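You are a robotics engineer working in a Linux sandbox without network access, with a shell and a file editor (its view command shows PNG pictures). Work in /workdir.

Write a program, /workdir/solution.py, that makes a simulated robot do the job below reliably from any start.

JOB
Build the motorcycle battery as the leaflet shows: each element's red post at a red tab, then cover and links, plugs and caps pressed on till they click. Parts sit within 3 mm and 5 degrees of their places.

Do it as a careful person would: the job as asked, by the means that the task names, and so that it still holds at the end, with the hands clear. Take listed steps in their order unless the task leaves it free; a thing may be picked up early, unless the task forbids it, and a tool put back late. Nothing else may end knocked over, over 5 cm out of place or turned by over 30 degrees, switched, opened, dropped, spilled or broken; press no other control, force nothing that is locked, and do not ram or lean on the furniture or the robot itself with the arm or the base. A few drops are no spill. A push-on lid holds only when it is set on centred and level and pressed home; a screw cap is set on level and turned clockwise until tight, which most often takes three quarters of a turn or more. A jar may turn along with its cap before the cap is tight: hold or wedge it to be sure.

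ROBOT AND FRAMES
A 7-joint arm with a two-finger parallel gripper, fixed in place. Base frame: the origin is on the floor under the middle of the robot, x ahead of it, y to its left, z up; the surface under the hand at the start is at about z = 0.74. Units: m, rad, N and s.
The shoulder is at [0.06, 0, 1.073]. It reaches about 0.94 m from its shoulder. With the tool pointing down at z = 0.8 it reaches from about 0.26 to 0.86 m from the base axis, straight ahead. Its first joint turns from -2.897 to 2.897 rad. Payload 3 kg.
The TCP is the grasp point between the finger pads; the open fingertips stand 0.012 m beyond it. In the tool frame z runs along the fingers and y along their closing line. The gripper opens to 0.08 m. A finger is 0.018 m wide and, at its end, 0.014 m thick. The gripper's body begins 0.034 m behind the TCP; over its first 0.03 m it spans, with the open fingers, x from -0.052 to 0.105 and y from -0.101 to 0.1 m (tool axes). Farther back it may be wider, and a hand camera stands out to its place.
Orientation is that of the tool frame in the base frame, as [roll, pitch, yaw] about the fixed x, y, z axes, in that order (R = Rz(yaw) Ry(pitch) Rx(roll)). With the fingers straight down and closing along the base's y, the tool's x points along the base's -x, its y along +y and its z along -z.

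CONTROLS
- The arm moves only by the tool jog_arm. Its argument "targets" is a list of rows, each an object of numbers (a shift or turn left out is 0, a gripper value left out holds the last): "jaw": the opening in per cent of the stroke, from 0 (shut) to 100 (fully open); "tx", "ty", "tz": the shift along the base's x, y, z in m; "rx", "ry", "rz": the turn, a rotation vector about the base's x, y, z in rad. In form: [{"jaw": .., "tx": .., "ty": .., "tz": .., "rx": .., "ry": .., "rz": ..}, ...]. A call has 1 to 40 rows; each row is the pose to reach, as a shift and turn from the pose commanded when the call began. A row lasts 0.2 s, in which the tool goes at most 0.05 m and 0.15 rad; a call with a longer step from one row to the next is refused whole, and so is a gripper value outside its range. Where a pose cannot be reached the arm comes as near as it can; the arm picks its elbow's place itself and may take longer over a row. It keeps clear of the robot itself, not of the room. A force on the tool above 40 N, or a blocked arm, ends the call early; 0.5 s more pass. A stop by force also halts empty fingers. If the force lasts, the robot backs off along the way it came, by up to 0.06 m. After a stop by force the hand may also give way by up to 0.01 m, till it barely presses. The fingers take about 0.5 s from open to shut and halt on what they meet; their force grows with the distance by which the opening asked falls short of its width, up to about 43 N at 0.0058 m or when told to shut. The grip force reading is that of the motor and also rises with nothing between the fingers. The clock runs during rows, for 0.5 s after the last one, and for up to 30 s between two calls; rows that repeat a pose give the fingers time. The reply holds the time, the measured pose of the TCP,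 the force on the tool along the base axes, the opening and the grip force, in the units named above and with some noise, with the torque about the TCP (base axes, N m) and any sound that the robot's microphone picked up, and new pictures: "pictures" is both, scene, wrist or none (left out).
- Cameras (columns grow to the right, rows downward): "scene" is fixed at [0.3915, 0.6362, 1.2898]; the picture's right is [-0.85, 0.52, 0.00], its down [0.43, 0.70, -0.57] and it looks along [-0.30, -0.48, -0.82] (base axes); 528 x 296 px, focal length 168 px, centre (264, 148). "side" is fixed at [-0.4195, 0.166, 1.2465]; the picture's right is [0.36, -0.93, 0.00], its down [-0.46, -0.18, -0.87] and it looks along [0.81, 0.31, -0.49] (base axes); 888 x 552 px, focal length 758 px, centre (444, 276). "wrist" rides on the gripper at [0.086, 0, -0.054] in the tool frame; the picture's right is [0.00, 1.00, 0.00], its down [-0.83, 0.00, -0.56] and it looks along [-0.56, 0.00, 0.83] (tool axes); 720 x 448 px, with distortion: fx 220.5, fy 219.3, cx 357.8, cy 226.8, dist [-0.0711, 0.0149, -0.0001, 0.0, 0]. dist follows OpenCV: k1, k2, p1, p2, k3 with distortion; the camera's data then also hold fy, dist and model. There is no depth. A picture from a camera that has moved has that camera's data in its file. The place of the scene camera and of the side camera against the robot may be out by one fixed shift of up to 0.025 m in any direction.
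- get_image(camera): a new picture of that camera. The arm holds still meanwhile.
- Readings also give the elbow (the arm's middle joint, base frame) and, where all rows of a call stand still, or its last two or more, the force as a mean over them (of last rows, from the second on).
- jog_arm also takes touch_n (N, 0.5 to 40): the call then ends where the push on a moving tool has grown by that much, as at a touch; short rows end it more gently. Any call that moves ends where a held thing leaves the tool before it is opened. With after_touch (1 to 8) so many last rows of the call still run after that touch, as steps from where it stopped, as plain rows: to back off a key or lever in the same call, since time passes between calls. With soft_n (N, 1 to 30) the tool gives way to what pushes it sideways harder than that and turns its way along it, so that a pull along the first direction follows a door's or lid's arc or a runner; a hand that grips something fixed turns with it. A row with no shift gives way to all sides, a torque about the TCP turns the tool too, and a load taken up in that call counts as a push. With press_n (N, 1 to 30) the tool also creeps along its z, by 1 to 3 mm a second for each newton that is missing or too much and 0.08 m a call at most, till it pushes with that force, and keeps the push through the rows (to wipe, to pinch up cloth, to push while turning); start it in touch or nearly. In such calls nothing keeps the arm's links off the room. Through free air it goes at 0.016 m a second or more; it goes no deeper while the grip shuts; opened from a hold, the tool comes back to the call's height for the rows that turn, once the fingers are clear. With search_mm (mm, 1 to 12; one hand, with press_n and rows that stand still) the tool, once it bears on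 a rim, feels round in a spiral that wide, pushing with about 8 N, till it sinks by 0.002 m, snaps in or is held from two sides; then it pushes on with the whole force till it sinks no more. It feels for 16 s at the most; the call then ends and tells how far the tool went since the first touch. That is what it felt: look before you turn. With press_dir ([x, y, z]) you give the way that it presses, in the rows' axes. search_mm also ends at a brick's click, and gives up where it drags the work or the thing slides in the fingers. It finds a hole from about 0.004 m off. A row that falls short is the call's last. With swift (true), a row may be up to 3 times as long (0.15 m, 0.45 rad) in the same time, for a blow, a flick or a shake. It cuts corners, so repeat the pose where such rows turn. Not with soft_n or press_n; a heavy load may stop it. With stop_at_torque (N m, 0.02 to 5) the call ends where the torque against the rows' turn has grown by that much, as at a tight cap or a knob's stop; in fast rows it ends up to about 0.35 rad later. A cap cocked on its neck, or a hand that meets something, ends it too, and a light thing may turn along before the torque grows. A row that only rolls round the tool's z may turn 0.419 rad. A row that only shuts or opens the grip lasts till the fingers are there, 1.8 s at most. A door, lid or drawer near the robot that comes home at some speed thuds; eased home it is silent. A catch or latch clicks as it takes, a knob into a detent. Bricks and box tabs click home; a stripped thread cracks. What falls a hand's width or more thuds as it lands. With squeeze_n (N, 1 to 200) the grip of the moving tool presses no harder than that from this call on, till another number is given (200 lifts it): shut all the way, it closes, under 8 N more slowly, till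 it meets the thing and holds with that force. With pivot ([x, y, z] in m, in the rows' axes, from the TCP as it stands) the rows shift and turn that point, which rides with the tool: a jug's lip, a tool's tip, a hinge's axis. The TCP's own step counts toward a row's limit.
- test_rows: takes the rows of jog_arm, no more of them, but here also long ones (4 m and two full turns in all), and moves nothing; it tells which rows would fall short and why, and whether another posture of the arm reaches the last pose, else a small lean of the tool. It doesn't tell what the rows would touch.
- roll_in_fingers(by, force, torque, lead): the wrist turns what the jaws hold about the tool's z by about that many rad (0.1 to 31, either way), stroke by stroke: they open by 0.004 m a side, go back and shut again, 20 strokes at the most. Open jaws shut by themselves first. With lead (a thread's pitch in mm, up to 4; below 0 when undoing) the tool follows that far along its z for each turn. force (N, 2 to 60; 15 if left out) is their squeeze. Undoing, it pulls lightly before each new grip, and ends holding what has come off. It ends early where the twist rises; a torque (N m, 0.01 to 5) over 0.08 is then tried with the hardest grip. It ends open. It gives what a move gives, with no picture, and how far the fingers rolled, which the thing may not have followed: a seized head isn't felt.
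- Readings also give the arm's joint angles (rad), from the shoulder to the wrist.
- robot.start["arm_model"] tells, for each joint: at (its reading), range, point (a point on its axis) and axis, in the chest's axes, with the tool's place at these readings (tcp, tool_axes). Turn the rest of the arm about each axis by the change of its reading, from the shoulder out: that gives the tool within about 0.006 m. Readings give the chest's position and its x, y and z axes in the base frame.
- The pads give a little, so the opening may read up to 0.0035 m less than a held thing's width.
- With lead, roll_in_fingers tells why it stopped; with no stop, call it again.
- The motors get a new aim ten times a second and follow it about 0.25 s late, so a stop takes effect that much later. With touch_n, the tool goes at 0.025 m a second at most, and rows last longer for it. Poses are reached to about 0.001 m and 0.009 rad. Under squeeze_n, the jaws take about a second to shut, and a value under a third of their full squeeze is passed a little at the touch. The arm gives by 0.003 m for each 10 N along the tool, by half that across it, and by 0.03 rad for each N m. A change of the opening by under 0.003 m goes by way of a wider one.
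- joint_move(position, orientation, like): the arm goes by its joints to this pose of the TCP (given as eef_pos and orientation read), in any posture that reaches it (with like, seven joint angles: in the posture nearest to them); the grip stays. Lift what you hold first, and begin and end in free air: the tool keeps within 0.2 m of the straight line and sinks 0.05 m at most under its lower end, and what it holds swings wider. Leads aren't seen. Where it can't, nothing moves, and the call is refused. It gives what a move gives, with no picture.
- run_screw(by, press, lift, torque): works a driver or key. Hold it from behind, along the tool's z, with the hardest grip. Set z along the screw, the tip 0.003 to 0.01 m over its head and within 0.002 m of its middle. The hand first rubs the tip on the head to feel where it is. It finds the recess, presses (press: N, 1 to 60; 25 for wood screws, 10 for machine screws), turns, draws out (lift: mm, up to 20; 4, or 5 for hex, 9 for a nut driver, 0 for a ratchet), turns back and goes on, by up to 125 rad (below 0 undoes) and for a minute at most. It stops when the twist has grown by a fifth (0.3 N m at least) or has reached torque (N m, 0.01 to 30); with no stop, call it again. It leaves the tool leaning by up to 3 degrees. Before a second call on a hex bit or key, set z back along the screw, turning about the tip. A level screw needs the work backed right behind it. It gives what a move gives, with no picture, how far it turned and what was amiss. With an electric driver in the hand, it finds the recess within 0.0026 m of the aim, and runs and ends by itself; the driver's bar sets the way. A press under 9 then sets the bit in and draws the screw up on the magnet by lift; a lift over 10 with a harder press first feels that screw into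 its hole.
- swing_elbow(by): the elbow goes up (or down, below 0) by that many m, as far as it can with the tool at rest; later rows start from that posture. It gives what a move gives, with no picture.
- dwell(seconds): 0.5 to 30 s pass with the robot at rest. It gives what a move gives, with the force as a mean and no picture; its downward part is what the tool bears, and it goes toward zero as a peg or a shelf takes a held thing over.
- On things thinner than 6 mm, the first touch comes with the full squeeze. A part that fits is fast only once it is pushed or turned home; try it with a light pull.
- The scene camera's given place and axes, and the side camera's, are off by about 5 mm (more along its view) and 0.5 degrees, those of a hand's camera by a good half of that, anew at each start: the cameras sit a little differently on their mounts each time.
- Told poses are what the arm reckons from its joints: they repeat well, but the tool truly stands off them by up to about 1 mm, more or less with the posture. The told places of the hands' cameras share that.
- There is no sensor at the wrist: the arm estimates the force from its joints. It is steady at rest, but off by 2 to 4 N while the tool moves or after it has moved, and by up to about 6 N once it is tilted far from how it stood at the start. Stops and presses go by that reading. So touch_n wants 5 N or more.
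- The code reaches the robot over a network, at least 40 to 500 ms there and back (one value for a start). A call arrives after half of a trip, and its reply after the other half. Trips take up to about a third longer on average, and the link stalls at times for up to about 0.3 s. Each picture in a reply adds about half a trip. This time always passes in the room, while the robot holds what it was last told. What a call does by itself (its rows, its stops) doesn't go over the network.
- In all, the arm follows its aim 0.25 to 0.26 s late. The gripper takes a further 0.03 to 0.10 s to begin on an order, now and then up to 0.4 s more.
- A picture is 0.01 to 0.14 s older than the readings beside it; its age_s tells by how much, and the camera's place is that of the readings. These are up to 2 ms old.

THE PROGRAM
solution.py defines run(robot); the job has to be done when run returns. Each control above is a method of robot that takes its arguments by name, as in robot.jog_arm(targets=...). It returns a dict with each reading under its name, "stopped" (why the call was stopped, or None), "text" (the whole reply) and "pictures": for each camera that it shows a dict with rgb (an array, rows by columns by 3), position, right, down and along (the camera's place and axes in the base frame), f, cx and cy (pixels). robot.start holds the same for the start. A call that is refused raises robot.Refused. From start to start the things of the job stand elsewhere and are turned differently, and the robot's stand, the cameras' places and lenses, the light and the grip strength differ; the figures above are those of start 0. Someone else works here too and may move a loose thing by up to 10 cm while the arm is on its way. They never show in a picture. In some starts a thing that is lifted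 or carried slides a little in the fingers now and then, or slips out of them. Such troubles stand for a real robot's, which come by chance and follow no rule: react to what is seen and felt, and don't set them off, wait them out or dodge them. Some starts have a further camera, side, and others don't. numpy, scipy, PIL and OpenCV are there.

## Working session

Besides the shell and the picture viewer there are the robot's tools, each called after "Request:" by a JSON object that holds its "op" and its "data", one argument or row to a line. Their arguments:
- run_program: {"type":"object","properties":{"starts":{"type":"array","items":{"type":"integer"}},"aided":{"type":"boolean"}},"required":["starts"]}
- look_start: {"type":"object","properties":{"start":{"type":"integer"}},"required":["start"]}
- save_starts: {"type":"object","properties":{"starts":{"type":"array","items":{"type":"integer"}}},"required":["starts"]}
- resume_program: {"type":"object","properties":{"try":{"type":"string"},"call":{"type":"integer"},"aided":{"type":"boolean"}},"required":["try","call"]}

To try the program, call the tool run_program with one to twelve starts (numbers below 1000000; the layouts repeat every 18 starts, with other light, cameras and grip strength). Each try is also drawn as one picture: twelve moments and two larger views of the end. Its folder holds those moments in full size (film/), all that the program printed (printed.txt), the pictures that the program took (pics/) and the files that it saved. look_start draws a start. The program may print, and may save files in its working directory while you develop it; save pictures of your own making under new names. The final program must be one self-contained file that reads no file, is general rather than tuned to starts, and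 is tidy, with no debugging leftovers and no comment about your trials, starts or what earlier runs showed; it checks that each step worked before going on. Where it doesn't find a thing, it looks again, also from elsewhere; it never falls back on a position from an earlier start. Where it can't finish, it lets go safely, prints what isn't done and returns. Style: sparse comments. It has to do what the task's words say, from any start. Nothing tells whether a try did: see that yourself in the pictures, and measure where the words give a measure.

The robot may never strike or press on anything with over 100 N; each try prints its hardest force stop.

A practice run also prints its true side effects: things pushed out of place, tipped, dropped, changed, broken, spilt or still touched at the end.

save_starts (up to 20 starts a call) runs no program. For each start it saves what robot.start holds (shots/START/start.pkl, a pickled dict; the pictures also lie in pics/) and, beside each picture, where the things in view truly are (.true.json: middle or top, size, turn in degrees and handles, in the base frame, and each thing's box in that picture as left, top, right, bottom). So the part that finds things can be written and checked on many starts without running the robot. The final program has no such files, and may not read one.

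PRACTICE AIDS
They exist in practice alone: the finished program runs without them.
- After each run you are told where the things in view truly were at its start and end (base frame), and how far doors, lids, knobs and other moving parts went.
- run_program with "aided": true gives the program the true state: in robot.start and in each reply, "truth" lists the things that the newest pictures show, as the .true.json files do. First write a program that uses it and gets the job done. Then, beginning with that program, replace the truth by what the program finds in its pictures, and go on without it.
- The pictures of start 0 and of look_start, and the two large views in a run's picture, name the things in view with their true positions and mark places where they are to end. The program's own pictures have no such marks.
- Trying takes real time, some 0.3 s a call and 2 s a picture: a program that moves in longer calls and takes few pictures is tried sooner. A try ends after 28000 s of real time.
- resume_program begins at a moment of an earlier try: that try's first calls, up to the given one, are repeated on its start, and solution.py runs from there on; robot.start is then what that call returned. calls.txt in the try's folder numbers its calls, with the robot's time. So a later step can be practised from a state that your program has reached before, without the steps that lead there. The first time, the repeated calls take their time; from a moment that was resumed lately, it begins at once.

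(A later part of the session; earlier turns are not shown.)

```bash
cd /workdir && cat src/e_arm.py src/f_plan.py
```

```text
# ---------------------------------------------------------------- the arm

SHOULDER = np.array([0.06, 0.0, 1.073])
MIDDLE_ROLL = 45


def tool_pose(reply):
    return pose(reply["eef_pos"], Rotation.from_euler("xyz", reply["orientation"]).as_rotvec())


def attitude(T):
    """A tool pose as position, lean and heading; the heading lies within the range of the last joint."""
    lean = unit(np.cross(-UP, T[:3, 2])) * np.arccos(np.clip(-T[2, 2], -1, 1))
    middle = bearing(T[:3, 3] - SHOULDER) + MIDDLE_ROLL
    heading = (bearing((pose(rotvec=-lean) @ T)[:3, 0]) - middle) % 360 - 180 + middle
    return np.r_[T[:3, 3], lean, np.radians(heading)]


def between(A, B, stride=40 * MM, swing=0.13):
    """Tool poses from A (left out) to B, with a short first and last step."""
    a, b = attitude(A), attitude(B)
    length = max(np.linalg.norm(b[:3] - a[:3]) / stride, (np.linalg.norm(b[3:6] - a[3:6]) + abs(b[6] - a[6])) / swing)
    steps = np.r_[0.5, np.ones(max(0, int(np.ceil(length)) - 1)), 0.5] if length > 0.5 else np.ones(1)
    ways = a + np.outer(np.cumsum(steps) / steps.sum(), b - a)
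    return [pose(way[:3], way[3:6]) @ pointing(np.degrees(way[6])) for way in ways]


class Arm:
    def __init__(self, robot):
        self.robot, self.clicked = robot, 0
        self.note(robot.start)

    def note(self, reply):
        self.reply, self.pose, self.width = reply, tool_pose(reply), reply["width"]
        self.clicked += self.heard("snap") - self.heard("pop")

    def rows(self, poses):
        rows, turned = [], np.zeros(3)
        for T in poses:
            short = rotvec(T @ inverse(self.pose))
            turned = min(short, short - 2 * np.pi * unit(short), key=lambda way: np.linalg.norm(way - turned))
            move = np.r_[T[:3, 3] - self.pose[:3, 3], turned]
            rows.append(dict(zip(("tx", "ty", "tz", "rx", "ry", "rz"), move.tolist())))
        return rows

    def send(self, poses, opening=None, **options):
        jaw = {} if opening is None else {"jaw": float(np.clip(100 * opening / WIDE_OPEN, 0, 100))}
        try:
            self.note(self.robot.jog_arm(targets=[{**row, **jaw} for row in self.rows(poses)], **options))
        except self.robot.Refused as refusal:
            raise Trouble(f"a move was refused: {refusal}") from refusal

    def move(self, *goals, stride=40 * MM, opening=None, look=False):
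        """Go through free air by way of the goals, resting a moment at each."""
        goals = list(goals)
        while goals:
            poses, last = [], self.pose
            while goals:
                leg = between(last, goals[0], stride) + goals[:1]
                fitting = list(itertools.takewhile(lambda T: angle_between(self.pose, T) < 160, leg))[:40 - len(poses)]
                poses += fitting
                if len(fitting) < len(leg):
                    break
                last = goals.pop(0)
            self.send(poses, opening, **({"pictures": "wrist"} if look and not goals else {}))
            if self.reply["stopped"] or distance(self.pose, poses[-1]) > 10 * MM:
                raise Trouble(f"the arm stopped short: {self.reply['stopped']}")

    def settle(self, goal, opening=None):
        """Go straight across and then straight down to a pose close by, to within a fraction of a mm."""
        self.move(pose(UP * max(0, self.pose[2, 3] - goal[2, 3])) @ goal, goal, stride=20 * MM, opening=opening)
        for _ in range(2):
            if np.linalg.norm((self.pose - goal)[:2, 3]) > 0.6 * MM or angle_between(self.pose, goal) > 0.7:
                self.move(goal)

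    def lower(self, depth, force, stride, up=UP):
        """Go down until a touch; tells whether there was one."""
        floor = self.pose[2, 3] - depth
        while self.pose[2, 3] > floor + stride:
            left = self.pose[2, 3] - floor
            drops = np.minimum(stride * np.arange(1, 1 + min(40, int(np.ceil(left / stride)))), left)
            self.send([pose(-up * drop) @ self.pose for drop in drops], touch_n=force)
            if self.reply["stopped"] or drops[-1] == left:
                break
        return bool(self.reply["stopped"])

    def grip(self, opening, **options):
        self.send([self.pose] * 3, opening, **options)

    def heard(self, sound):
        return str(self.reply.get("heard", "")).count(sound)

    def can_reach(self, *goals):
        poses, last = [], self.pose
        for goal in goals:
            poses, last = poses + between(last, goal, 0.2, 0.7), goal
        return "every row is in reach" in self.robot.test_rows(targets=self.rows(poses))["text"]


# ---------------------------------------------------------------- choosing grasps

MARGINS = np.array([1.5, 3, 5, 8, 12]) * MM
CROWDING = (np.inf, 2, 1, 0.6, 0.3)
REGRASP_COST, LAST_RESORT = 6, 45
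ARM_RADIUS = 0.055


def posture(tools):
    """About where the arm is for each tool pose: the middles of balls that fill its wrist and forearm, the wrist's
    own first, and how far the last joint is from its middle."""
    x, y, z, tcp = np.moveaxis(tools[:, :3], -1, 0)
    flange = tcp - 0.2064 * z
    forearm = unit(unit((flange - SHOULDER) * [1, 1, 0]) - 0.4 * UP)
    offset = unit(forearm - z * np.sum(forearm * z, 1, keepdims=True))
    roll = np.degrees(np.arctan2(-np.sum(offset * y, 1), -np.sum(offset * x, 1)))
    wrist, left = flange - 0.088 * offset, np.cross(offset, z)
    balls = [wrist - back * forearm + aside * left for back, aside in ((0, 0), (0, 0.085), (0.08, 0.07), (0.2, 0))]
    return np.stack(balls + [flange, flange + 0.035 * left], 1), (roll - MIDDLE_ROLL + 180) % 360 - 180


def righting(fallen, tool, slip, share):
    """The poses of a fallen element and of the tool on its posts, a share of the way to where the element is upright.

    The pads bear little torque, so the element is kept on its foot. The posts work out of the fingers as they turn in
    them, so the tool turns along, but for the slip (degrees).
    """
    foot = carry(fallen, ELEMENT.shape.corners[0][:4])
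    hinge = pose(foot[foot[:, 2] < foot[:, 2].min() + 3 * MM].mean(0))
    swing = unit(np.cross(fallen[:3, 2], UP)) * np.radians(tilt_of(fallen))
    element = hinge @ pose(rotvec=share * swing) @ inverse(hinge) @ fallen
    return element, element @ shift(z=101 - 3 * share) @ turn("y", share * slip) @ shift(z=-101) @ inverse(fallen) @ tool


class Terrain:
    """Height maps of the bench, grown sideways by each of the margins. A pose that clears them can rise straight up."""

    LOW, SIZE = np.array([-650, -520]), np.array([1400, 970])

    def __init__(self, world, *but):
        self.back = inverse(world.bench)
        self.heights = np.zeros((len(MARGINS), *self.SIZE), np.float32)
        for heights, margin in zip(self.heights, MARGINS):
            heights[:, :int(world.front_edge - margin / MM - self.LOW[1])] = -0.1
        for shape, T in world.bodies(but):
            for (normals, offsets, _), corners in zip(shape.solids, shape.corners):
                self.add(self.back @ T, normals, offsets, corners)
        coarse = self.heights[0].reshape(self.SIZE[0] // 10, 10, -1).max(1).reshape(self.SIZE[0] // 10, -1, 10).max(2)
        ball = ARM_RADIUS ** 2 - np.sum((grid(range(-5, 6), range(-5, 6)) * 10 * MM) ** 2, 1).reshape(11, 11)
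        self.under_arm = grey_dilation(coarse, footprint=ball > 0, structure=np.sqrt(np.abs(ball)))

    def add(self, T, normals, offsets, corners):
        normals = normals @ T[:3, :3].T
        offsets = offsets + normals @ T[:3, 3]
        corners = carry(T, corners)[:, :2] / MM - self.LOW
        x0, y0 = np.clip(corners.min(0) - 17, 0, self.SIZE - 1).astype(int)
        x1, y1 = np.clip(corners.max(0) + 19, 1, self.SIZE).astype(int)
        cells = (grid(range(x0, x1), range(y0, y1)) + self.LOW) * MM
        rise = np.where(np.abs(normals[:, 2]) < 1e-3, 1e-3, normals[:, 2])[:, None]
        planes = ((offsets[:, None] - normals[:, :2] @ cells.T) / rise).astype(np.float32)
        up = rise[:, 0] > 0
        for heights, margin in zip(self.heights, MARGINS):
            grown = planes + (margin * np.linalg.norm(normals[:, :2], axis=1, keepdims=True) / rise).astype(np.float32)
            top = grown[up].min(0)
            top = np.where(top >= grown[~up].max(0), top, -1).reshape(x1 - x0, y1 - y0)
            np.maximum(heights[x0:x1, y0:y1], top, out=heights[x0:x1, y0:y1])

    def locate(self, placed):
        """The map cells under points of the bench frame."""
        return [np.clip(placed[..., i] / MM + (0.5 - int(self.LOW[i])), 0, self.SIZE[i] - 1).astype(np.int32)
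                for i in (0, 1)]

    def gaps(self, poses, points, levels):
        """For each of the height maps, how far points that ride with each pose are above it."""
        placed = carry((self.back @ poses).astype(np.float32), points.astype(np.float32))
        x, y = self.locate(placed)
        cells = x * int(self.SIZE[1]) + y
        return (placed[..., 2] - heights.take(cells) for heights in levels)

    def headroom(self, tools):
        """How far the wrist and forearm stay above everything."""
        balls = carry(self.back, posture(tools)[0])
        x, y = self.locate(balls)
        return np.min(balls[..., 2] - self.under_arm[x // 10, y // 10], 1)

    def crowding(self, tools, shut, opened):
        """A cost for how near the hand and arm come to things; infinite where they would touch."""
        points, tips = hand_points(shut, opened)
        headroom = self.headroom(tools)
        cost = np.where(headroom > 8 * MM, (np.maximum(35 * MM - headroom, 0) / (12 * MM)) ** 2, np.inf)
        for gap, margin, penalty in zip(self.gaps(tools, points, self.heights), MARGINS, CROWDING):
            cost[np.any(gap < np.where(tips, 0.7 * MM, margin + 2 * MM).astype(np.float32), 1)] += penalty
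        return cost

    def lift(self, tools, load, floor=0.0):
        """How far each tool pose has to rise for the arm, the open hand and its load to pass well over everything."""
        tools, points = np.array(tools), np.vstack([hand_points(0, WIDE_OPEN)[0], load])
        gap, = self.gaps(tools, points, [np.maximum(self.heights[-1], floor)])
        return np.maximum(10 * MM - gap.min(1), 35 * MM - self.headroom(tools))

    def buries(self, thing):
        """Whether something lies on the thing."""
        points = thing.kind.shape.points
        points = points[carry(thing.pose, points)[:, 2] > max(thing.middle[2], TABLE + 22 * MM)]
        return np.sum(next(self.gaps(thing.pose[None], points, self.heights[:1])) < -12 * MM) > 20

    def is_bare(self, x, y, radius):
        x0, y0 = np.array([x, y]).astype(int) - radius - self.LOW
        return self.heights[0, x0:x0 + 2 * radius, y0:y0 + 2 * radius].max() <= 0


@dataclass
class Move:
    """One step of a part toward its seat; pick and place are tool poses.

    The way is "seat", "stopover" (to be grasped anew), "righting" (of a fallen element), "haul" (drawn along under
    the fingertips) or "pinch" (taken anyhow, to get it into the open).
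    """
    cost: float
    way: str
    thing: Thing
    width: float
    pick: np.ndarray
    place: np.ndarray
    slip: float = 0.0


class Planner:
    def __init__(self, world, arm):
        self.world, self.arm = world, arm
        self.unreachable, self.failed = [], []

    def strain(self, tools):
        """A cost for how near the arm comes to its limits, infinite beyond them, and for poses that have failed."""
        balls, roll = posture(tools)
        wrist = balls[:, 0] - SHOULDER
        stretch, beside = np.linalg.norm(wrist, axis=1), np.linalg.norm(wrist[:, :2], axis=1)
        cost = (np.maximum(stretch - 0.66, 0) / 0.03) ** 2 + (roll / 150) ** 4 + (np.maximum(0.3 - beside, 0) / 0.05) ** 2
        cost[(stretch > 0.714) | (beside < 0.2) | (np.abs(roll) > 155)] = np.inf
        for poses, degrees, radius, penalty in ((self.unreachable, 9, 12, np.inf), (self.failed, 18, 25, 2)):
            for T in poses:
                alike = np.sum(tools[:, :3, :3] * T[:3, :3], (1, 2)) > 1 + 2 * np.cos(np.radians(degrees))
                cost[alike & (np.linalg.norm(tools[:, :3, 3] - T[:3, 3], axis=1) < radius * MM)] += penalty
        return cost

    def confirm(self, tool):
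        """Ask the robot whether it reaches a pose from above, and remember if it doesn't."""
        if self.arm.can_reach(shift(z=80) @ tool, tool):
            return True
        self.unreachable.append(tool)
        return False

    def effort(self, tools, terrain, shut, opened):
        cost = (np.degrees(np.arccos(np.clip(-tools[:, 2, 2], -1, 1))) / 22) ** 2 + self.strain(tools)
        usable = np.isfinite(cost)
        if usable.any():
            cost[usable] += terrain.crowding(tools[usable], shut, opened)
        return cost

    def options(self, kind, T, terrain, opening, wanted=True, steepest=56, stay=False):
        """For each grasp, the best tool pose on a part at T and its cost."""
        grasps, widths, _ = kind.grasps
        tools = (T @ np.array([turn("z", spin) for spin in kind.spins]))[None] @ grasps[:, None]
        level = np.abs(tools[..., 2, 1]) < (0.09 if kind.cue else 0.6)
        usable = (-tools[..., 2, 2] > np.cos(np.radians(steepest))) & level & np.reshape(wanted, (-1, 1))
        cost = np.full(usable.shape, np.inf)
        for width in set(widths):
            chosen = usable & (widths == width)[:, None]
            cost[chosen] = self.effort(tools[chosen], terrain, width, width + opening)
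        if stay:
            cost += 0.1 * (3 - np.sum(tools[..., :3, :3] * self.arm.pose[:3, :3], (-2, -1)))
        best = np.arange(len(cost)), cost.argmin(1)
        return cost[best], tools[best]

    def bare_spots(self, terrain, inset):
        """A few free places on the table, at a distance from its front edge."""
        y = self.world.front_edge + inset
        bare = [x for x in range(-360, 400, 20) if terrain.is_bare(x, y, 38)]
        return [self.world.bench @ shift(x, y) for x in bare[::max(1, len(bare) // 5)]]

    def detours(self, things, terrains, seating):
        """For each small part, the best move to a stopover from which a new grasp gets it further."""
        kind, everything = things[0].kind, Terrain(self.world)
        grasps, widths, holding = kind.grasps
        upright, lying = kind.rests[0][::4], kind.rests[2][::2]
        rows = [(30, upright), (60, lying)] + [(inset, upright) for inset in (80, 140) if kind is LINK]
        leavings, retaking = [], []
        for inset, rests in rows:
            for spot, rest in itertools.product(self.bare_spots(everything, inset), rests):
                leavings.append(self.options(kind, spot @ rest, everything, OPEN_TO_TAKE))
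                retaking.append(leavings[-1][0])
                # A link that is let go on one long edge drops onto its base.
                for roll in (-25, 25) if kind is LINK and rests is upright else ():
                    tipped = spot @ rest @ shift(z=3.6) @ turn("x", roll)
                    cost, tools = self.options(kind, tipped, everything, OPEN_TO_TAKE)
                    leavings.append((cost + 1, tools))
                    retaking.append(retaking[-1])
        if not leavings:
            return
        leaving, retaking = np.array([cost for cost, _ in leavings]) + holding + REGRASP_COST, np.array(retaking)
        rest_of_way = holding + seating
        for _ in range(3):
            onward = np.min(retaking + rest_of_way, 1, keepdims=True)
            rest_of_way = np.minimum(rest_of_way, np.min(leaving + onward, 0))
        for thing, terrain in zip(things, terrains):
            taking, picks = self.options(kind, thing.pose, terrain, OPEN_TO_TAKE, stay=True)
            total = taking + leaving + onward
            s, g = np.unravel_index(total.argmin(), total.shape)
            yield Move(total[s, g], "stopover", thing, widths[g], picks[g], leavings[s][1][g])

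    def rightings(self, thing, terrain):
        """Moves that stand a fallen element up. One that leans goes first, before it loses what it leans on."""
        grasps, widths, holding = ELEMENT.grasps
        angles = np.degrees(np.arctan2(grasps[:, 0, 2], -grasps[:, 2, 2]))
        taking, picks = self.options(ELEMENT, thing.pose, terrain, OPEN_TO_TAKE)
        total = taking + holding + 25 * terrain.buries(thing) + (-15 if tilt_of(thing.pose) < 60 else 0)
        for g in np.flatnonzero(np.isfinite(total)):
            for slip in {angles[g] - np.clip(angles[g], -lean, lean) for lean in (0, 20, 35, 50)}:
                way = np.array([righting(thing.pose, picks[g], slip, share)[1] for share in (0.25, 0.5, 0.75, 1)])
                cost = total[g] + (slip / 15) ** 2 + self.effort(way, terrain, widths[g], widths[g]).mean()
                yield Move(cost, "righting", thing, widths[g], picks[g], way[-1], slip)

    def hauls(self, things, terrains, seating):
        """Moves that draw a large part to where it is easier to take; at a cost, it may push small parts ahead."""
        for thing, terrain in zip(things, terrains):
            kind = thing.kind
            spots = [carry(thing.pose, point * MM) for point, normal in kind.flats if (thing.pose[2, :3] @ normal) > 0.9]
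            presses = np.array([pose(spot) @ pointing(heading, tilt) @ shift(-9 * np.sign(tilt), 0, -12) for spot in spots
                                for heading, tilt in grid(range(0, 360, 15), range(-40, 45, 5))]).reshape(-1, 4, 4)
            cost = self.effort(presses, terrain, 0, 0)
            if not np.isfinite(cost).any():
                continue
            press, inward = presses[cost.argmin()], unit((SHOULDER - thing.middle) * [1, 1, 0])
            skin, ridge = np.vstack([kind.shape.hull, kind.shape.points[::2]]), (2 if kind is COVER else 9) * MM
            small = [other for other in self.world.loose if other.kind.cue]
            slip = np.maximum(np.degrees(np.arccos(-kind.grasps[0][:, 2, 2])) - 40, 0)
            rest_of_way = kind.grasps[2] + (seating if kind is COVER else 8 + (slip / 15) ** 2)
            for ground, extra in ((terrain, 0), (Terrain(self.world, thing, *small), 18)):
                for swing in range(-75, 90, 15) if kind is COVER else range(-180, 180, 30):
                    way = carry(turn("z", swing), inward)
                    steps = np.array([pose(way * far * MM) for far in range(10, 110, 10)])
                    gap = next(ground.gaps(steps @ thing.pose, skin, ground.heights[1:2])).min(1)
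                    free = (gap > -ridge) & np.isfinite(self.effort(steps @ press, ground, 0, 0))
                    for step in steps[1:np.cumprod(free).sum()][::-3]:
                        taking = self.options(kind, step @ thing.pose, terrain, OPEN_TO_TAKE)[0]
                        onward = min(np.min(taking + rest_of_way), 70 - 100 * step[:3, 3] @ inward)
                        pushing = extra * (1 + 10 * np.linalg.norm(step[:3, 3]))
                        yield Move(onward + REGRASP_COST + pushing, "haul", thing, 0, press, step @ press)

    def pinches(self, things, terrains):
        """Moves that take a small part from any side, which turns it in the fingers, and put it on a bare spot."""
        spots = [spot for inset in (60, 140) for spot in self.bare_spots(Terrain(self.world), inset)]
        for thing, terrain in zip(things, terrains) if spots else ():
            hull = carry(thing.pose, thing.kind.shape.hull) - thing.middle
            for heading in range(0, 360, 15):
                along, across, _ = carry(turn("z", -heading), hull).T
                width, reach = 4 * np.ceil(np.ptp(across) / MM / 4), np.ptp(along) / MM / 4
                base = pose(thing.middle + UP * hull[:, 2].min()) @ turn("z", heading)
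                picks = np.array([base @ shift(x, 0, z + 9 * np.sin(np.radians(abs(tilt)))) @ pointing(0, tilt)
                                  @ shift(z=-12) for x, z, tilt in grid((0, -reach, reach), (2, 5), range(-45, 50, 5))])
                cost = self.effort(picks, terrain, width, width + OPEN_TO_TAKE) + np.repeat((0, 3, 3), len(picks) // 3)
                pick = picks[cost.argmin()]
                places = np.array([spot @ turn("z", yaw) @ inverse(base) @ pick
                                   for spot in spots for yaw in range(0, 360, 45)])
                leaving = self.effort(places, terrain, width, width + OPEN_TO_TAKE)
                yield Move(LAST_RESORT + cost.min() + leaving.min(), "pinch", thing, width, pick, places[leaving.argmin()])

    def cheapest(self, things, seat):
        """The best move toward the seat for any of the things."""
        kind = things[0].kind
        _, widths, holding = kind.grasps
        seating, places = self.options(kind, seat, Terrain(self.world), OPEN_TO_LEAVE, steepest=kind.lean)
        terrains = [Terrain(self.world, thing) for thing in things]
        moves = []
        for thing, terrain in zip(things, terrains):
            taking, picks = self.options(kind, thing.pose, terrain, OPEN_TO_TAKE, np.isfinite(seating), stay=True)
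            total = taking + holding + seating
            g = total.argmin()
            if kind is ELEMENT and tilt_of(thing.pose) > 8:
                total[g] = np.inf
                moves += self.rightings(thing, terrain)
            moves.append(Move(total[g], "seat", thing, widths[g], picks[g], places[g]))
        if min(move.cost for move in moves) > seating.min() + REGRASP_COST + (14 if kind is ELEMENT else 3):
            moves += (self.detours if kind.cue else self.hauls)(things, terrains, seating)
        if min(move.cost for move in moves) > LAST_RESORT and np.isfinite(seating.min()) and kind.cue:
            moves += self.pinches(things, terrains)
        # What has fallen onto the battery is in the way there.
        return min(moves, key=lambda move: move.cost - 30 * self.world.over_case(move.thing.middle))

    def plan(self, things, seat):
        """The best move that the arm can reach, if there is one."""
        for _ in range(10):
            move = self.cheapest(things, seat)
            if not np.isfinite(move.cost):
                break
            if self.confirm(move.pick) and self.confirm(move.place):
                return move
        return None

    def free_pocket(self, grip):
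        """A rest pose in the rack, or else on the table, for an element that has this pose in the hand."""
        world, terrain = self.world, Terrain(self.world)
        pockets = [T @ turn("z", yaw) for shape, T in world.fixtures if shape is POCKET for yaw in (0, 180)]
        spots = [world.bench @ shift(x, y) @ turn("z", yaw)
                 for x, y, yaw in grid(range(-380, 400, 30), range(-190, 170, 30), range(0, 360, 90))]
        rests, footprint = np.array(pockets + spots), grid(range(-20, 21, 8), range(-54, 55, 6), [0]) * MM
        gap = next(terrain.gaps(rests, footprint, terrain.heights[:1]))
        on_table = np.arange(len(rests)) >= len(pockets)
        free = (gap.max(1) < MM) & (gap.min(1) > np.where(on_table, -MM, -15 * MM))
        cost = np.full(len(rests), np.inf)
        cost[free] = self.effort(rests[free] @ inverse(grip), terrain, 61, 73) + 8 * on_table[free]
        cost += [distance(T, self.arm.pose) / 0.1 for T in rests]
        if not np.isfinite(cost).any():
            raise Trouble("there is no place to stand the element")
        return rests[cost.argmin()]

    def vantage(self, point, mount, heading=90, away=0.23):
        """A tool pose from which the camera sees a point from near above, looking about along a bench heading."""
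        terrain = Terrain(self.world)
        choices = grid(range(-180, 180, 15), (-25, -15, -5, 5, 15, 25))
        heading = heading + bearing(self.world.bench[:3, 0])
        behind = pose(-carry(mount, away * UP))
        tools = np.array([pose(point) @ pointing(heading + swing, tilt) @ behind for swing, tilt in choices])
        tools[:, 2, 3] += np.maximum(terrain.lift(tools, np.zeros((0, 3)), self.world.unmapped), 0)
        cost = self.strain(tools) + (choices[:, 0] / 45) ** 2 + ((choices[:, 1] + 25) / 30) ** 2
        for tool in tools[np.argsort(cost)[:min(8, np.isfinite(cost).sum())]]:
            if self.arm.can_reach(tool):
                return tool
        raise Trouble("no place to look from is in reach")
```

```bash
cd /workdir && cat src/g_job.py; cat dev/hooks.py
```

```text
# ---------------------------------------------------------------- the job

@dataclass(eq=False)
class Seat:
    """A part's place, in the frame of the case (elements, cover) or of the cover (the rest)."""
    name: str
    kind: Kind
    place: np.ndarray


def leaflet_order():
    seats = [Seat(f"element {i + 1}", ELEMENT, shift(CELLS[i], 0, 12) @ turn("z", 180 * (i % 2)))
             for i in (0, 2, 4, 1, 3, 5)]
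    seats.append(Seat("cover", COVER, shift(z=RIM - 6)))
    seats += [Seat(f"link {i + 1}-{i + 2}", LINK, shift(CELLS[i] + 16.5, -POST if i % 2 else POST, 15))
              for i in (0, 2, 4, 1, 3)]
    seats += [Seat(cap.name, cap, shift(CELLS[i], -POST, 15)) for cap, i in ((RED_CAP, 0), (BLUE_CAP, 5))]
    # The end plugs go first: with a neighbour in, there is no room for the fingers beside the caps.
    return seats + [Seat(f"plug {i + 1}", PLUG, shift(CELLS[i], 0, 17.3)) for i in (0, 5, 1, 2, 3, 4)]


OVER_CASE = [shift(x, y, z) @ pointing(heading, tilt) for x, y, z, heading, tilt in
             ((0, 0, 220, 90, -20), (10, 0, 200, 0, 0), (0, 20, 165, 90, 0), (-10, 0, 190, 180, 0))]
SURVEY = ((-270, -10), (-130, -150), (70, -150), (290, -140), (380, -40), (240, 50))
AROUND_RACK = ((-270, -90), (-270, 70), (-370, -10), (-170, -10), (-60, -130), (-60, 120), (60, 0))
FEELING = [(0, 0)] + [(radius * np.cos(a), radius * np.sin(a))
                      for radius, angles in ((1.4, (0, 180, 90, 270)), (2.5, (0, 180, 60, 240, 120, 300)))
                      for a in np.radians(angles)]


class Job:
    def __init__(self, robot):
        self.arm = Arm(robot)
        self.mount, self.gain = NOMINAL_MOUNT, np.ones(3)
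        self.world = self.planner = None
        self.held = self.origin = self.width = None
        self.filled = {}

    # ------------------------------------------------------------ looking

    def view(self, reply=None):
        reply = reply or self.arm.reply
        return View(reply["pictures"]["wrist"], tool_pose(reply), reply["width"], self.mount, self.gain)

    def find_bench(self):
        """Look round for the case, and end over it with all of it in view."""
        arm, start = self.arm, bearing(self.arm.pose[:3, 3])
        lookouts = [turn("z", np.clip(start + swing, -150, 150)) @ shift(520, 0, 1100) @ pointing(0, -10)
                    for swing in (0, -35, 35, -70, 70, -105, 105)]
        for lookout in [shift(z=max(0, 1100 - arm.pose[2, 3] / MM)) @ arm.pose] + lookouts:
            arm.move(pose(UP * max(0, lookout[2, 3] - arm.pose[2, 3])) @ arm.pose, lookout, opening=WIDE_OPEN, look=True)
            bench = find_case(self.view())
            for _ in range(3):
                if bench is None or not arm.can_reach(bench @ OVER_CASE[0]):
                    break
                arm.move(bench @ OVER_CASE[0], look=True)
                guess, bench = bench, find_case(self.view())
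                if bench is not None and distance(guess, bench) < 20 * MM:
                    return bench
        raise Trouble("the case was not found")

    def get_bearings(self):
        """Find the case, measure how the camera sits on the hand, and map the bench."""
        bench, replies = self.find_bench(), [self.arm.reply]
        for tool in OVER_CASE[1:]:
            self.arm.move(bench @ tool, look=True)
            replies.append(self.arm.reply)
        self.mount, bench, support = calibrate([self.view(reply) for reply in replies[1:]], bench)
        if support < 0.5:
            raise Trouble("the pictures of the case don't agree")
        self.gain = white_balance(self.view(replies[0]), bench)
        views = [self.view(replies[i]) for i in (0, 1, 3)]
        self.world = World(bench, views)
        self.planner = Planner(self.world, self.arm)
        self.world.observe(views[0])

    def look_from(self, tool):
        self.travel(tool, opening=WIDE_OPEN, look=True)
        view = self.view()
        self.world.observe(view)
        return view

    def look_at(self, point, heading=90):
        return self.look_from(self.planner.vantage(point, self.mount, heading))

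    def survey(self, heading=90, until=lambda: False):
        for x, y in SURVEY:
            if not until():
                self.look_at(carry(self.world.bench, np.array([x, y, 0]) * MM), heading)

    def loose(self, kind):
        """The loose parts of a kind; looks for them, from several sides, if none is known."""
        for heading in (90, 20, 160):
            self.survey(heading, until=lambda: self.world.of_kind(kind))
        if not self.world.of_kind(kind):
            raise Trouble(f"no {kind.name} was found")
        return self.world.of_kind(kind)

    # ------------------------------------------------------------ moving parts

    def load(self):
        """Points on the held part, in tool axes."""
        if self.held is None:
            return np.zeros((0, 3))
        corners = self.held.kind.shape.hull / MM
        return carry(self.held.pose, box_skin(corners.min(0), corners.max(0), 12) * MM)

    def travel(self, goal, **options):
        """Go up, over everything on the way, and straight down to the goal."""
        here, terrain = self.arm.pose, Terrain(self.world)
        way = np.array([here] + between(here, goal, 10 * MM, 0.06))
        floor = max(self.world.unmapped, 130 * MM * (self.held is None and self.world.missing(ELEMENT)))
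        height = max(np.max(way[:, 2, 3] + terrain.lift(way, self.load(), floor)), here[2, 3], goal[2, 3])
        up, over = (pose(UP * (height - T[2, 3])) @ T for T in (here, goal))
        if height > here[2, 3] + 2 * MM:
            self.arm.move(up)
        self.arm.move(*([over, goal] if height > goal[2, 3] + 2 * MM else [goal]), **options)

    def has_grip(self):
        return abs(self.arm.width / MM + 0.5 - self.width) < 2.5

    def sight(self, seat):
        """Go over a part that suits the seat and find it afresh from there; gives the move to make with it."""
        kind, target = seat.kind, self.target(seat)
        headings = iter((90, 20, 160))
        for _ in range(8):
            move = self.planner.plan(self.loose(kind), target)
            if move is None:
                heading = next(headings, None)
                if heading is None:
                    break
                self.survey(heading)
                for thing in self.world.of_kind(kind):
                    self.look_at(thing.middle, heading)
                continue
            hover = shift(z=60 if kind is ELEMENT else 80) @ move.pick
            hover[2, 3] += max(0, Terrain(self.world).lift([hover], self.load())[0])
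            expected = move.thing.middle
            view = self.look_from(hover)
            seen = [other for other in self.world.of_kind(kind)
                    if view in other.views and np.linalg.norm(other.middle - expected) < 15 * MM]
            if not seen:
                if move.thing in self.world.loose:
                    self.world.loose.remove(move.thing)
                view = self.look_at(expected)
                seen = [other for other in self.world.of_kind(kind)
                        if view in other.views and np.linalg.norm(other.middle - expected) < 5 * MM]
            move = seen and self.planner.plan(seen, target)
            if move:
                return move
        raise Trouble(f"no way was found to take the {kind.name}")

    def haul(self, move):
        arm = self.arm
        self.travel(shift(z=25) @ move.pick, opening=move.width)
        if arm.lower(31 * MM, 10, 1.5 * MM):
            end = pose(move.place[:3, 3] - move.pick[:3, 3]) @ arm.pose
            arm.send([arm.pose] * 3 + between(arm.pose, end, 4 * MM), press_dir=[0, 0, -1],
                     press_n=14 if move.thing.kind is COVER else 24)
            move.thing.pose = pose((arm.pose - move.pick)[:3, 3] * [1, 1, 0]) @ move.thing.pose
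            move.thing.views = []
        arm.send([shift(z=15) @ arm.pose])
        self.look_at(move.thing.middle)

    def take(self, move):
        arm, thing = self.arm, move.thing
        self.planner.failed.append(move.pick)
        # The way in is as upright as the pads allow.
        up = unit(UP - move.pick[:3, 1] * move.pick[2, 1])
        up /= up[2]
        start = pose(22 * MM * up) @ move.pick
        if angle_between(arm.pose, start) > 15 or np.linalg.norm((arm.pose - start)[:2, 3]) > 15 * MM:
            self.travel(shift(z=38) @ start, opening=move.width + OPEN_TO_TAKE)
        arm.settle(start, opening=move.width + OPEN_TO_TAKE)
        arm.lower(arm.pose[2, 3] - move.pick[2, 3], 9, 4 * MM, up)
        if arm.pose[2, 3] - move.pick[2, 3] > 3 * MM:
            raise Trouble(f"the fingers met something on the way down to the {thing.kind.name}")
        arm.grip(0)
        self.width = max(arm.width / MM, 7) if move.way == "pinch" else move.width
        if not self.has_grip():
            arm.grip(move.width + OPEN_TO_TAKE)
            raise Trouble(f"the fingers didn't close on the {thing.kind.name} as they should")
        self.planner.failed.pop()
        self.world.loose.remove(thing)
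        self.held, self.origin = Thing(thing.kind, inverse(move.pick) @ thing.pose), thing.pose

    def measure_grip(self, view):
        """Find how the part sits in the fingers, where it may have slid or tipped."""
        shape, pivot = self.held.kind.shape, view.tool
        expected = pivot @ self.held.pose
        spread = (1.5, 0.5, 1.5, 0.5, 2, 0.5 if len(self.held.kind.spins) < 3 else 0)
        best = fit([view], shape, expected, spread, pivot=pivot)
        for x, z, tip in grid((0, -4, 4), (0, 4, 8), (0, -8, 8, -16, 16)):
            if best[1] < 0.6:
                guess = pivot @ shift(x, 0, z) @ turn("y", tip) @ self.held.pose
                best = max(best, fit([view], shape, guess, spread, pivot=pivot, reaches=(6, 4, 2.5, 1.5)),
                           key=lambda result: result[1] - angle_between(result[0], expected) / 50)
        if best[1] < 0.35 or not self.has_grip():
            raise Trouble(f"the {self.held.kind.name} is not in the fingers as it should be")
        self.held.pose = inverse(pivot) @ best[0]

    def stand_up(self, slip):
        """Turn the fallen element that is held up onto its foot, and stand it in the rack."""
        arm, held = self.arm, self.held
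        shares = np.linspace(0, 1, 3 + int(tilt_of(self.origin) / 5))[1:]
        steps = [righting(self.origin, arm.pose, slip, share) for share in shares]
        arm.send([tool for _, tool in steps], touch_n=20)
        self.origin, tool = steps[-1]
        held.pose = inverse(tool) @ self.origin @ shift(z=-3)
        if not self.has_grip():
            raise Trouble("the element left the fingers")
        arm.move(shift(z=25) @ tool, stride=15 * MM)
        self.origin = self.planner.free_pocket(held.pose)
        self.set_down(self.origin)

    def target(self, seat):
        return (self.world.cover.pose if seat.kind.cue else self.world.case) @ seat.place

    def locate_battery(self, view, held=()):
        """Measure the case, or the cover once it is on, anew from this posture of the arm."""
        world = self.world
        shape, T = world.cover.body if world.cover else (CASE, world.case)
        blockers = [thing.body for thing in world.built + world.loose if thing is not world.cover] + list(held)
        T, support, count = fit([view], shape, T, (1.5, 1.5, 1, 0, 0, 0.5), blockers)
        if support > 0.45 and count > 60:
            if world.cover:
                world.cover.pose = T
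            else:
                world.case = T

    def take_aim(self, seat, seated):
        """The tool pose that seats the held part, from one picture of both the part and its place.

        seated is the pose that the part is to have, seen from its seat.
        """
        kind = seat.kind
        goal = self.target(seat) @ seated @ inverse(self.held.pose)
        ahead = unit(-goal[:3, 0] * [1, 1, 0]) * {ELEMENT: 45, COVER: 110}.get(kind, 0) * MM
        sighting = pose(ahead + UP * (kind.entry + 20) * MM) @ goal
        sighting[2, 3] += max(0, Terrain(self.world).lift([sighting], self.load())[0])
        self.travel(sighting, look=True)
        view = self.view()
        self.measure_grip(view)
        self.locate_battery(view, [(kind.shape, view.tool @ self.held.pose)])
        return self.target(seat) @ seated @ inverse(self.held.pose)

    def set_in(self, seat, move):
        """Lower the held part into its seat, feeling round for it if it lands on an edge."""
        kind, arm = seat.kind, self.arm
        seated = inverse(self.target(seat)) @ move.place @ self.held.pose
        stride = {ELEMENT: 5, COVER: 2.5}.get(kind, 1.5) * MM
        for x, y in FEELING:
            goal = self.take_aim(seat, seated)
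            aside = unit(goal[:3, 0] * [1, 1, 0]) * x + unit(goal[:3, 1] * [1, 1, 0]) * y
            above = pose((aside + UP * (kind.entry + 4)) * MM) @ goal
            arm.settle(above)
            touched = arm.lower(arm.pose[2, 3] - goal[2, 3] + 9 * MM, 8, stride)
            if not self.has_grip():
                raise Trouble(f"the {kind.name} left the fingers")
            if touched and arm.pose[2, 3] - goal[2, 3] < 3 * MM and (not kind.clicks or self.press_home()):
                return
            arm.move(pose(UP * (above[2, 3] - arm.pose[2, 3])) @ arm.pose, stride=15 * MM)
        raise Trouble(f"{seat.name} doesn't go into its place")

    def press_home(self):
        for force in (8, 14, 22):
            if not self.arm.heard("snap"):
                self.arm.lower(18 * MM, force, 1 * MM)
        return self.arm.heard("snap")

    def let_go(self):
        thing, self.held = Thing(self.held.kind, self.arm.pose @ self.held.pose), None
        self.arm.grip(max(self.width, self.arm.width / MM) + OPEN_TO_LEAVE)
        self.arm.move(shift(z=30) @ self.arm.pose, stride=20 * MM)
        return thing

    def set_down(self, resting, measure=True):
        """Stand or lay the held part on the table."""
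        arm = self.arm
        self.travel(shift(z=60 if measure or self.held.kind.cue else 130) @ resting @ inverse(self.held.pose), look=measure)
        if measure:
            self.measure_grip(self.view())
            arm.settle(shift(z=16 if self.held.kind.cue else 35) @ resting @ inverse(self.held.pose))
        level = (resting @ inverse(self.held.pose))[2, 3]
        # A touch that comes early is tried once more, as it may have been noise.
        for _ in range(2):
            if arm.pose[2, 3] > level + 4 * MM:
                arm.lower(arm.pose[2, 3] - level + 8 * MM, 6, (1.5 if measure else 3) * MM)
        thing = self.let_go()
        self.world.loose.append(thing)
        self.look_at(thing.middle)

    def shows_seated(self, seat, thing):
        """Whether the newest picture shows the part in its place."""
        view = self.view()
        self.locate_battery(view, [thing.body])
        blockers = [(CASE, self.world.case)] * (seat.kind is ELEMENT)
        blockers += [other.body for other in self.world.built if other.kind is not COVER and other is not thing]
        spread = (2, 2, 0, 0, 0, 2) if len(seat.kind.spins) < 3 else (2, 2, 0, 0, 0, 0)
        T, support, _ = fit([view], seat.kind.shape, self.target(seat), spread, blockers)
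        self.debug = support, inverse(self.target(seat)) @ T
        if support > 0.45 and distance(T, self.target(seat)) < 3 * MM:
            thing.pose = T
            return True
        return False

    def fill(self, seat):
        for _ in range(7):
            move = self.sight(seat)
            if move.way == "haul":
                self.haul(move)
                continue
            self.take(move)
            if move.way == "seat":
                break
            if move.way == "righting":
                self.stand_up(move.slip)
            else:
                self.set_down(move.place @ self.held.pose, measure=move.way == "stopover")
        else:
            raise Trouble(f"the {seat.kind.name} could not be got into a good grip")
        self.set_in(seat, move)
        thing = self.let_go()
        self.arm.move(shift(z=55) @ self.arm.pose, opening=WIDE_OPEN, look=True)
        seen = self.shows_seated(seat, thing)
        self.world.built.append(thing)
        if seat.kind is COVER:
            self.world.cover = thing
        for heading in (20, 160):
            if not seen:
                self.look_at(thing.middle, heading)
                seen = self.shows_seated(seat, thing)
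        self.filled[seat] = seen

    def press_loosened(self):
        """If a cap or plug was heard to come loose, press on each until all have clicked again."""
        arm, pressed = self.arm, [thing for thing in self.world.built if thing.kind.clicks]
        for thing in sorted(pressed, key=lambda thing: distance(thing.pose, arm.pose)):
            if arm.clicked < len(pressed):
                top = thing.pose @ shift(z=thing.kind.shape.hull[:, 2].max() / MM + 12)
                above = pose(top[:3, 3] + 8 * MM * UP) @ pointing(bearing(self.world.bench[:3, 1]))
                self.travel(shift(z=25) @ above, opening=0)
                arm.settle(above)
                self.press_home()
                arm.move(shift(z=40) @ arm.pose)
        return arm.clicked >= len(pressed)

    def recover(self):
        """Put down what is held, and look for what was dropped or missed."""
        world, held = self.world, self.held
        if held is not None:
            self.arm.grip(0)
        if held is not None and self.arm.width > 5 * MM:
            self.set_down(self.origin, measure=False)
            return
        spot = np.r_[self.arm.pose[:2, 3], TABLE]
        known = held and len(world.of_kind(held.kind))
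        self.held = None
        if held is not None and held.kind is ELEMENT:
            self.find_elements(spot)
            return
        for heading in (90, 160, 20):
            self.look_at(spot, heading)
            if held is None or len(world.of_kind(held.kind)) > known:
                break

    def find_elements(self, spot):
        """Look for a dropped element and any that it took along; from high up at first, as it may stand on the case."""
        world, low = self.world, self.world.unmapped
        around = [carry(world.bench, np.array([x, y, 0]) * MM) for x, y in AROUND_RACK]
        around.sort(key=lambda point: np.linalg.norm(point - spot))
        looks = [(spot, heading, 0.24) for heading in (90, 160, 20) if world.over_case(spot, 90)]
        looks += [(point, heading, low) for heading in (90, 160, 20) for point in [spot] + around]
        try:
            for point, heading, world.unmapped in looks:
                self.look_at(point, heading)
                if not world.missing(ELEMENT):
                    break
        finally:
            world.unmapped = low

    def build(self, seats):
        self.get_bearings()
        self.survey()
        for seat in seats:
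            for attempt in range(7):
                try:
                    if attempt:
                        self.recover()
                    self.fill(seat)
                    break
                except Trouble as trouble:
                    print(f"{seat.name}: {trouble}")
            else:
                raise Trouble(f"{seat.name} could not be set in")
        if not self.press_loosened():
            print("a cap or plug has come loose")


def run(robot):
    job, seats = Job(robot), leaflet_order()
    try:
        job.build(seats)
    except Trouble as trouble:
        print(f"stopped: {trouble}")
    missing = [seat.name for seat in seats if not job.filled.get(seat)]
    print(f"not done: {', '.join(missing)}" if missing else "the battery is built")


# DEV HOOKS
import re, pickle, time, traceback, io
np.set_printoptions(suppress=True, precision=1, linewidth=200)
_run = run
_log = open("trace.txt", "w", buffering=1) if __name__ != "offline" else None
_n = [0]; _pics = []; _J = [None]; _t0 = time.time()
def T_(*a): print(*a, file=_log)
def bp(T):
    W = _J[0].world
    if W is None: return (T[:3, 3] * 1000).round(1)
    L = inverse(W.bench) @ T
    return (L[:3, 3] * 1000).round(1)
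def tp(T):
    W = _J[0].world
    L = T if W is None else inverse(W.bench) @ T
    return "%s h%.0f t%.0f" % ((L[:3, 3] * 1000).round(1), bearing(L[:3, 1]) - 90, np.degrees(np.arcsin(-L[2, 0])))
def d6(T): return np.r_[T[:3, 3] * 1000, np.degrees(rotvec(T))].round(1)
class Spy:
    def __init__(s, r): s._r = r; s.start = r.start; s.Refused = r.Refused
    def __getattr__(s, name):
        def call(**k):
            l = getattr(s._r, name)(**k); _n[0] += 1
            if name == "test_rows":
                if "every row is in reach" not in l["text"]: T_(_n[0], "test", l["text"][:200].replace("\n", " "))
                return l
            T_(_n[0], "t%.0f/%.0f" % (l["time"], time.time() - _t0), len(k.get("targets", ())), {a: b for a, b in k.items() if a != "targets"} or "", tp(tool_pose(l)), "w%.1f" % (l["width"] * 1000), "F", np.array(l["wrist_force"]), re.sub(r"stopped in row (\d+): the force on the tool changed by as much.*", r"touch\1", l["stopped"] or ""), l.get("heard") or "")
            if l.get("pictures"):
                l["n"] = _n[0]
                _pics.append({a: ({c: {x: y for x, y in p.items() if x != "rgb"} for c, p in b.items()} if a == "pictures" else b) for a, b in l.items()})
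                cv2.imwrite("v%04d.png" % _n[0], np.ascontiguousarray(l["pictures"]["wrist"]["rgb"][..., ::-1]))
            return l
        return call
def wrap(cls, name, after):
    f = getattr(cls, name)
    def g(s, *a, **k):
        t = time.process_time(); r = f(s, *a, **k); after(s, r, a, time.process_time() - t); return r
    setattr(cls, name, g)
_states = {}
def state():
    J = _J[0]; W = J.world
    return dict(mount=J.mount, gain=J.gain, bench=W.bench, case=W.case, edge=W.front_edge, tape=W.tape, holes=W.holes, fix=[({id(CASE): "CASE", id(NEST): "NEST", id(NEXT_STATION): "NEXT_STATION", id(LEAFLET): "LEAFLET", id(STRIP): "STRIP", id(POCKET): "POCKET"}[id(s)], T) for s, T in W.fixtures],
                loose=[(t.kind.name, t.pose) for t in W.loose], built=[(t.kind.name, t.pose) for t in W.built], held=J.held and (J.held.kind.name, J.held.pose))
def _obs(s, r, a, t):
    T_("   saw", [len(s.of_kind(k)) for k in (ELEMENT, COVER, LINK, PLUG, RED_CAP, BLUE_CAP)], "cpu%.1f" % t); _states[_n[0]] = state()
wrap(World, "observe", _obs)
wrap(Planner, "plan", lambda s, r, a, t: T_("   plan none") if r is None else T_("   plan", r.thing.kind.name, bp(pose(r.thing.middle)), "up%.0f" % r.thing.pose[2, 2], "cost%.1f" % r.cost, "pick", tp(r.pick), "place", tp(r.place), r.way, "cpu%.1f" % t))
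_mg = Job.measure_grip
def _mg2(s, view, *a):
    b = s.held.pose; _states[_n[0]] = state(); _mg(s, view, *a)
    T_("   grip", d6(s.held.pose @ inverse(b)), "sup%.2f" % fit([view], s.held.kind.shape, view.tool @ s.held.pose, (.1, 0, 0, 0, 0, 0), reaches=(1.5,))[1]); _states[_n[0]] = state()
Job.measure_grip = _mg2
wrap(Job, "locate_battery", lambda s, r, a, t: T_("   battery", d6(inverse(s.world.bench) @ (s.world.cover.pose if s.world.cover else s.world.case))))
wrap(Job, "take_aim", lambda s, r, a, t: T_("   aim", tp(r)))
def _seated(s, r, a, t):
    T_("   SEATED" if r else "   NOT SEATED", a[0].name, "sup%.2f" % s.debug[0], d6(s.debug[1])); _states[_n[0]] = state()
wrap(Job, "shows_seated", _seated)
wrap(Job, "get_bearings", lambda s, r, a, t: T_("   mount", d6(inverse(NOMINAL_MOUNT) @ s.mount), "bench", d6(s.world.bench), "edge", s.world.front_edge, s.world.tape, [(d6(T), round(x, 2)) for T, x in getattr(s.world, "debug", [])]))
wrap(Job, "__init__", lambda s, r, a, t: _J.__setitem__(0, s))
_print = print
def print(*a, **k):
    _print(*a, **k)
    if "file" not in k:
        _print("!!", *a, file=_log); pickle.dump((_pics, _states), open("log.pkl", "wb"))
def run(robot):
    try:
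        _run(Spy(robot))
    except Exception:
        print(traceback.format_exc()[-900:])
    finally:
        pickle.dump((_pics, _states), open("log.pkl", "wb")); print("calls", _n[0], "real %.0f s cpu %.0f mem %d" % (time.time() - _t0, time.process_time(), __import__("resource").getrusage(0).ru_maxrss // 1000))

if RES:
    def _resumed(s):
        _, st = pickle.load(open("/workdir/runs/%s/log.pkl" % RES.split(":")[0], "rb"))
        st = st[max(k for k in st if k <= int(RES.split(":")[1]))]
        K = {k.name: k for k in (ELEMENT, COVER) + SMALL_KINDS}
        W = s.world = World.__new__(World); s.mount, s.gain = st["mount"], st["gain"]
        W.bench, W.case, W.front_edge, W.holes, W.tape = st["bench"], st["case"], st["edge"], st["holes"], st["tape"]
        W.fixtures = [(globals()[k], T) for k, T in st["fix"]]; W.loose = [Thing(K[k], T) for k, T in st["loose"]]; W.built = [Thing(K[k], T) for k, T in st["built"]]
        W.unmapped = .03; W.cover = next((t for t in W.built if t.kind is COVER), None); s.planner = Planner(W, s.arm)
        s.arm.clicked = sum(t.kind.clicks for t in W.built); _states[0] = state()
    Job.get_bearings = _resumed
    _fill = Job.fill; _sv = Job.survey
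    def _survey(s, *a, **k):
        if a or k: _sv(s, *a, **k)
    Job.survey = _survey
    def _fill2(s, seat):
        if len(s.filled) < len(s.world.built): s.filled[seat] = True
        else: _fill(s, seat)
    Job.fill = _fill2
if LAST:
    _lo = leaflet_order
    leaflet_order = lambda: _lo()[:LAST]
if DROP:
    import random as _random
    _move = Arm.move; _rng = _random.Random()
    _dropped = []
    def _move2(s, *goals, **k):
        J = _J[0]; h = J.held
        if h is not None and re.search(DROPKIND, h.kind.name) and _dropped.count(len(J.world.built)) < 1 and "stride" not in k and _rng.random() < DROP:
            way = between(s.pose, goals[0], 5 * MM); T = _rng.choice(way)
            _move(s, T); _dropped.append(len(J.world.built))
            s.send([s.pose] * 4, min(80, J.width + 12)); s.send([shift(z=30) @ s.pose], 0)
            T_("!! DEV DROP", h.kind.name, "from", bp(T @ h.pose)); raise Trouble("dev drop")
        _move(s, *goals, **k)
    Arm.move = _move2
if RES and LAST == 6:
    _build = Job.get_bearings
    def _gb(s):
        _build(s); s.find_elements(np.r_[s.arm.pose[:2, 3], TABLE])
    Job.get_bearings = _gb
```

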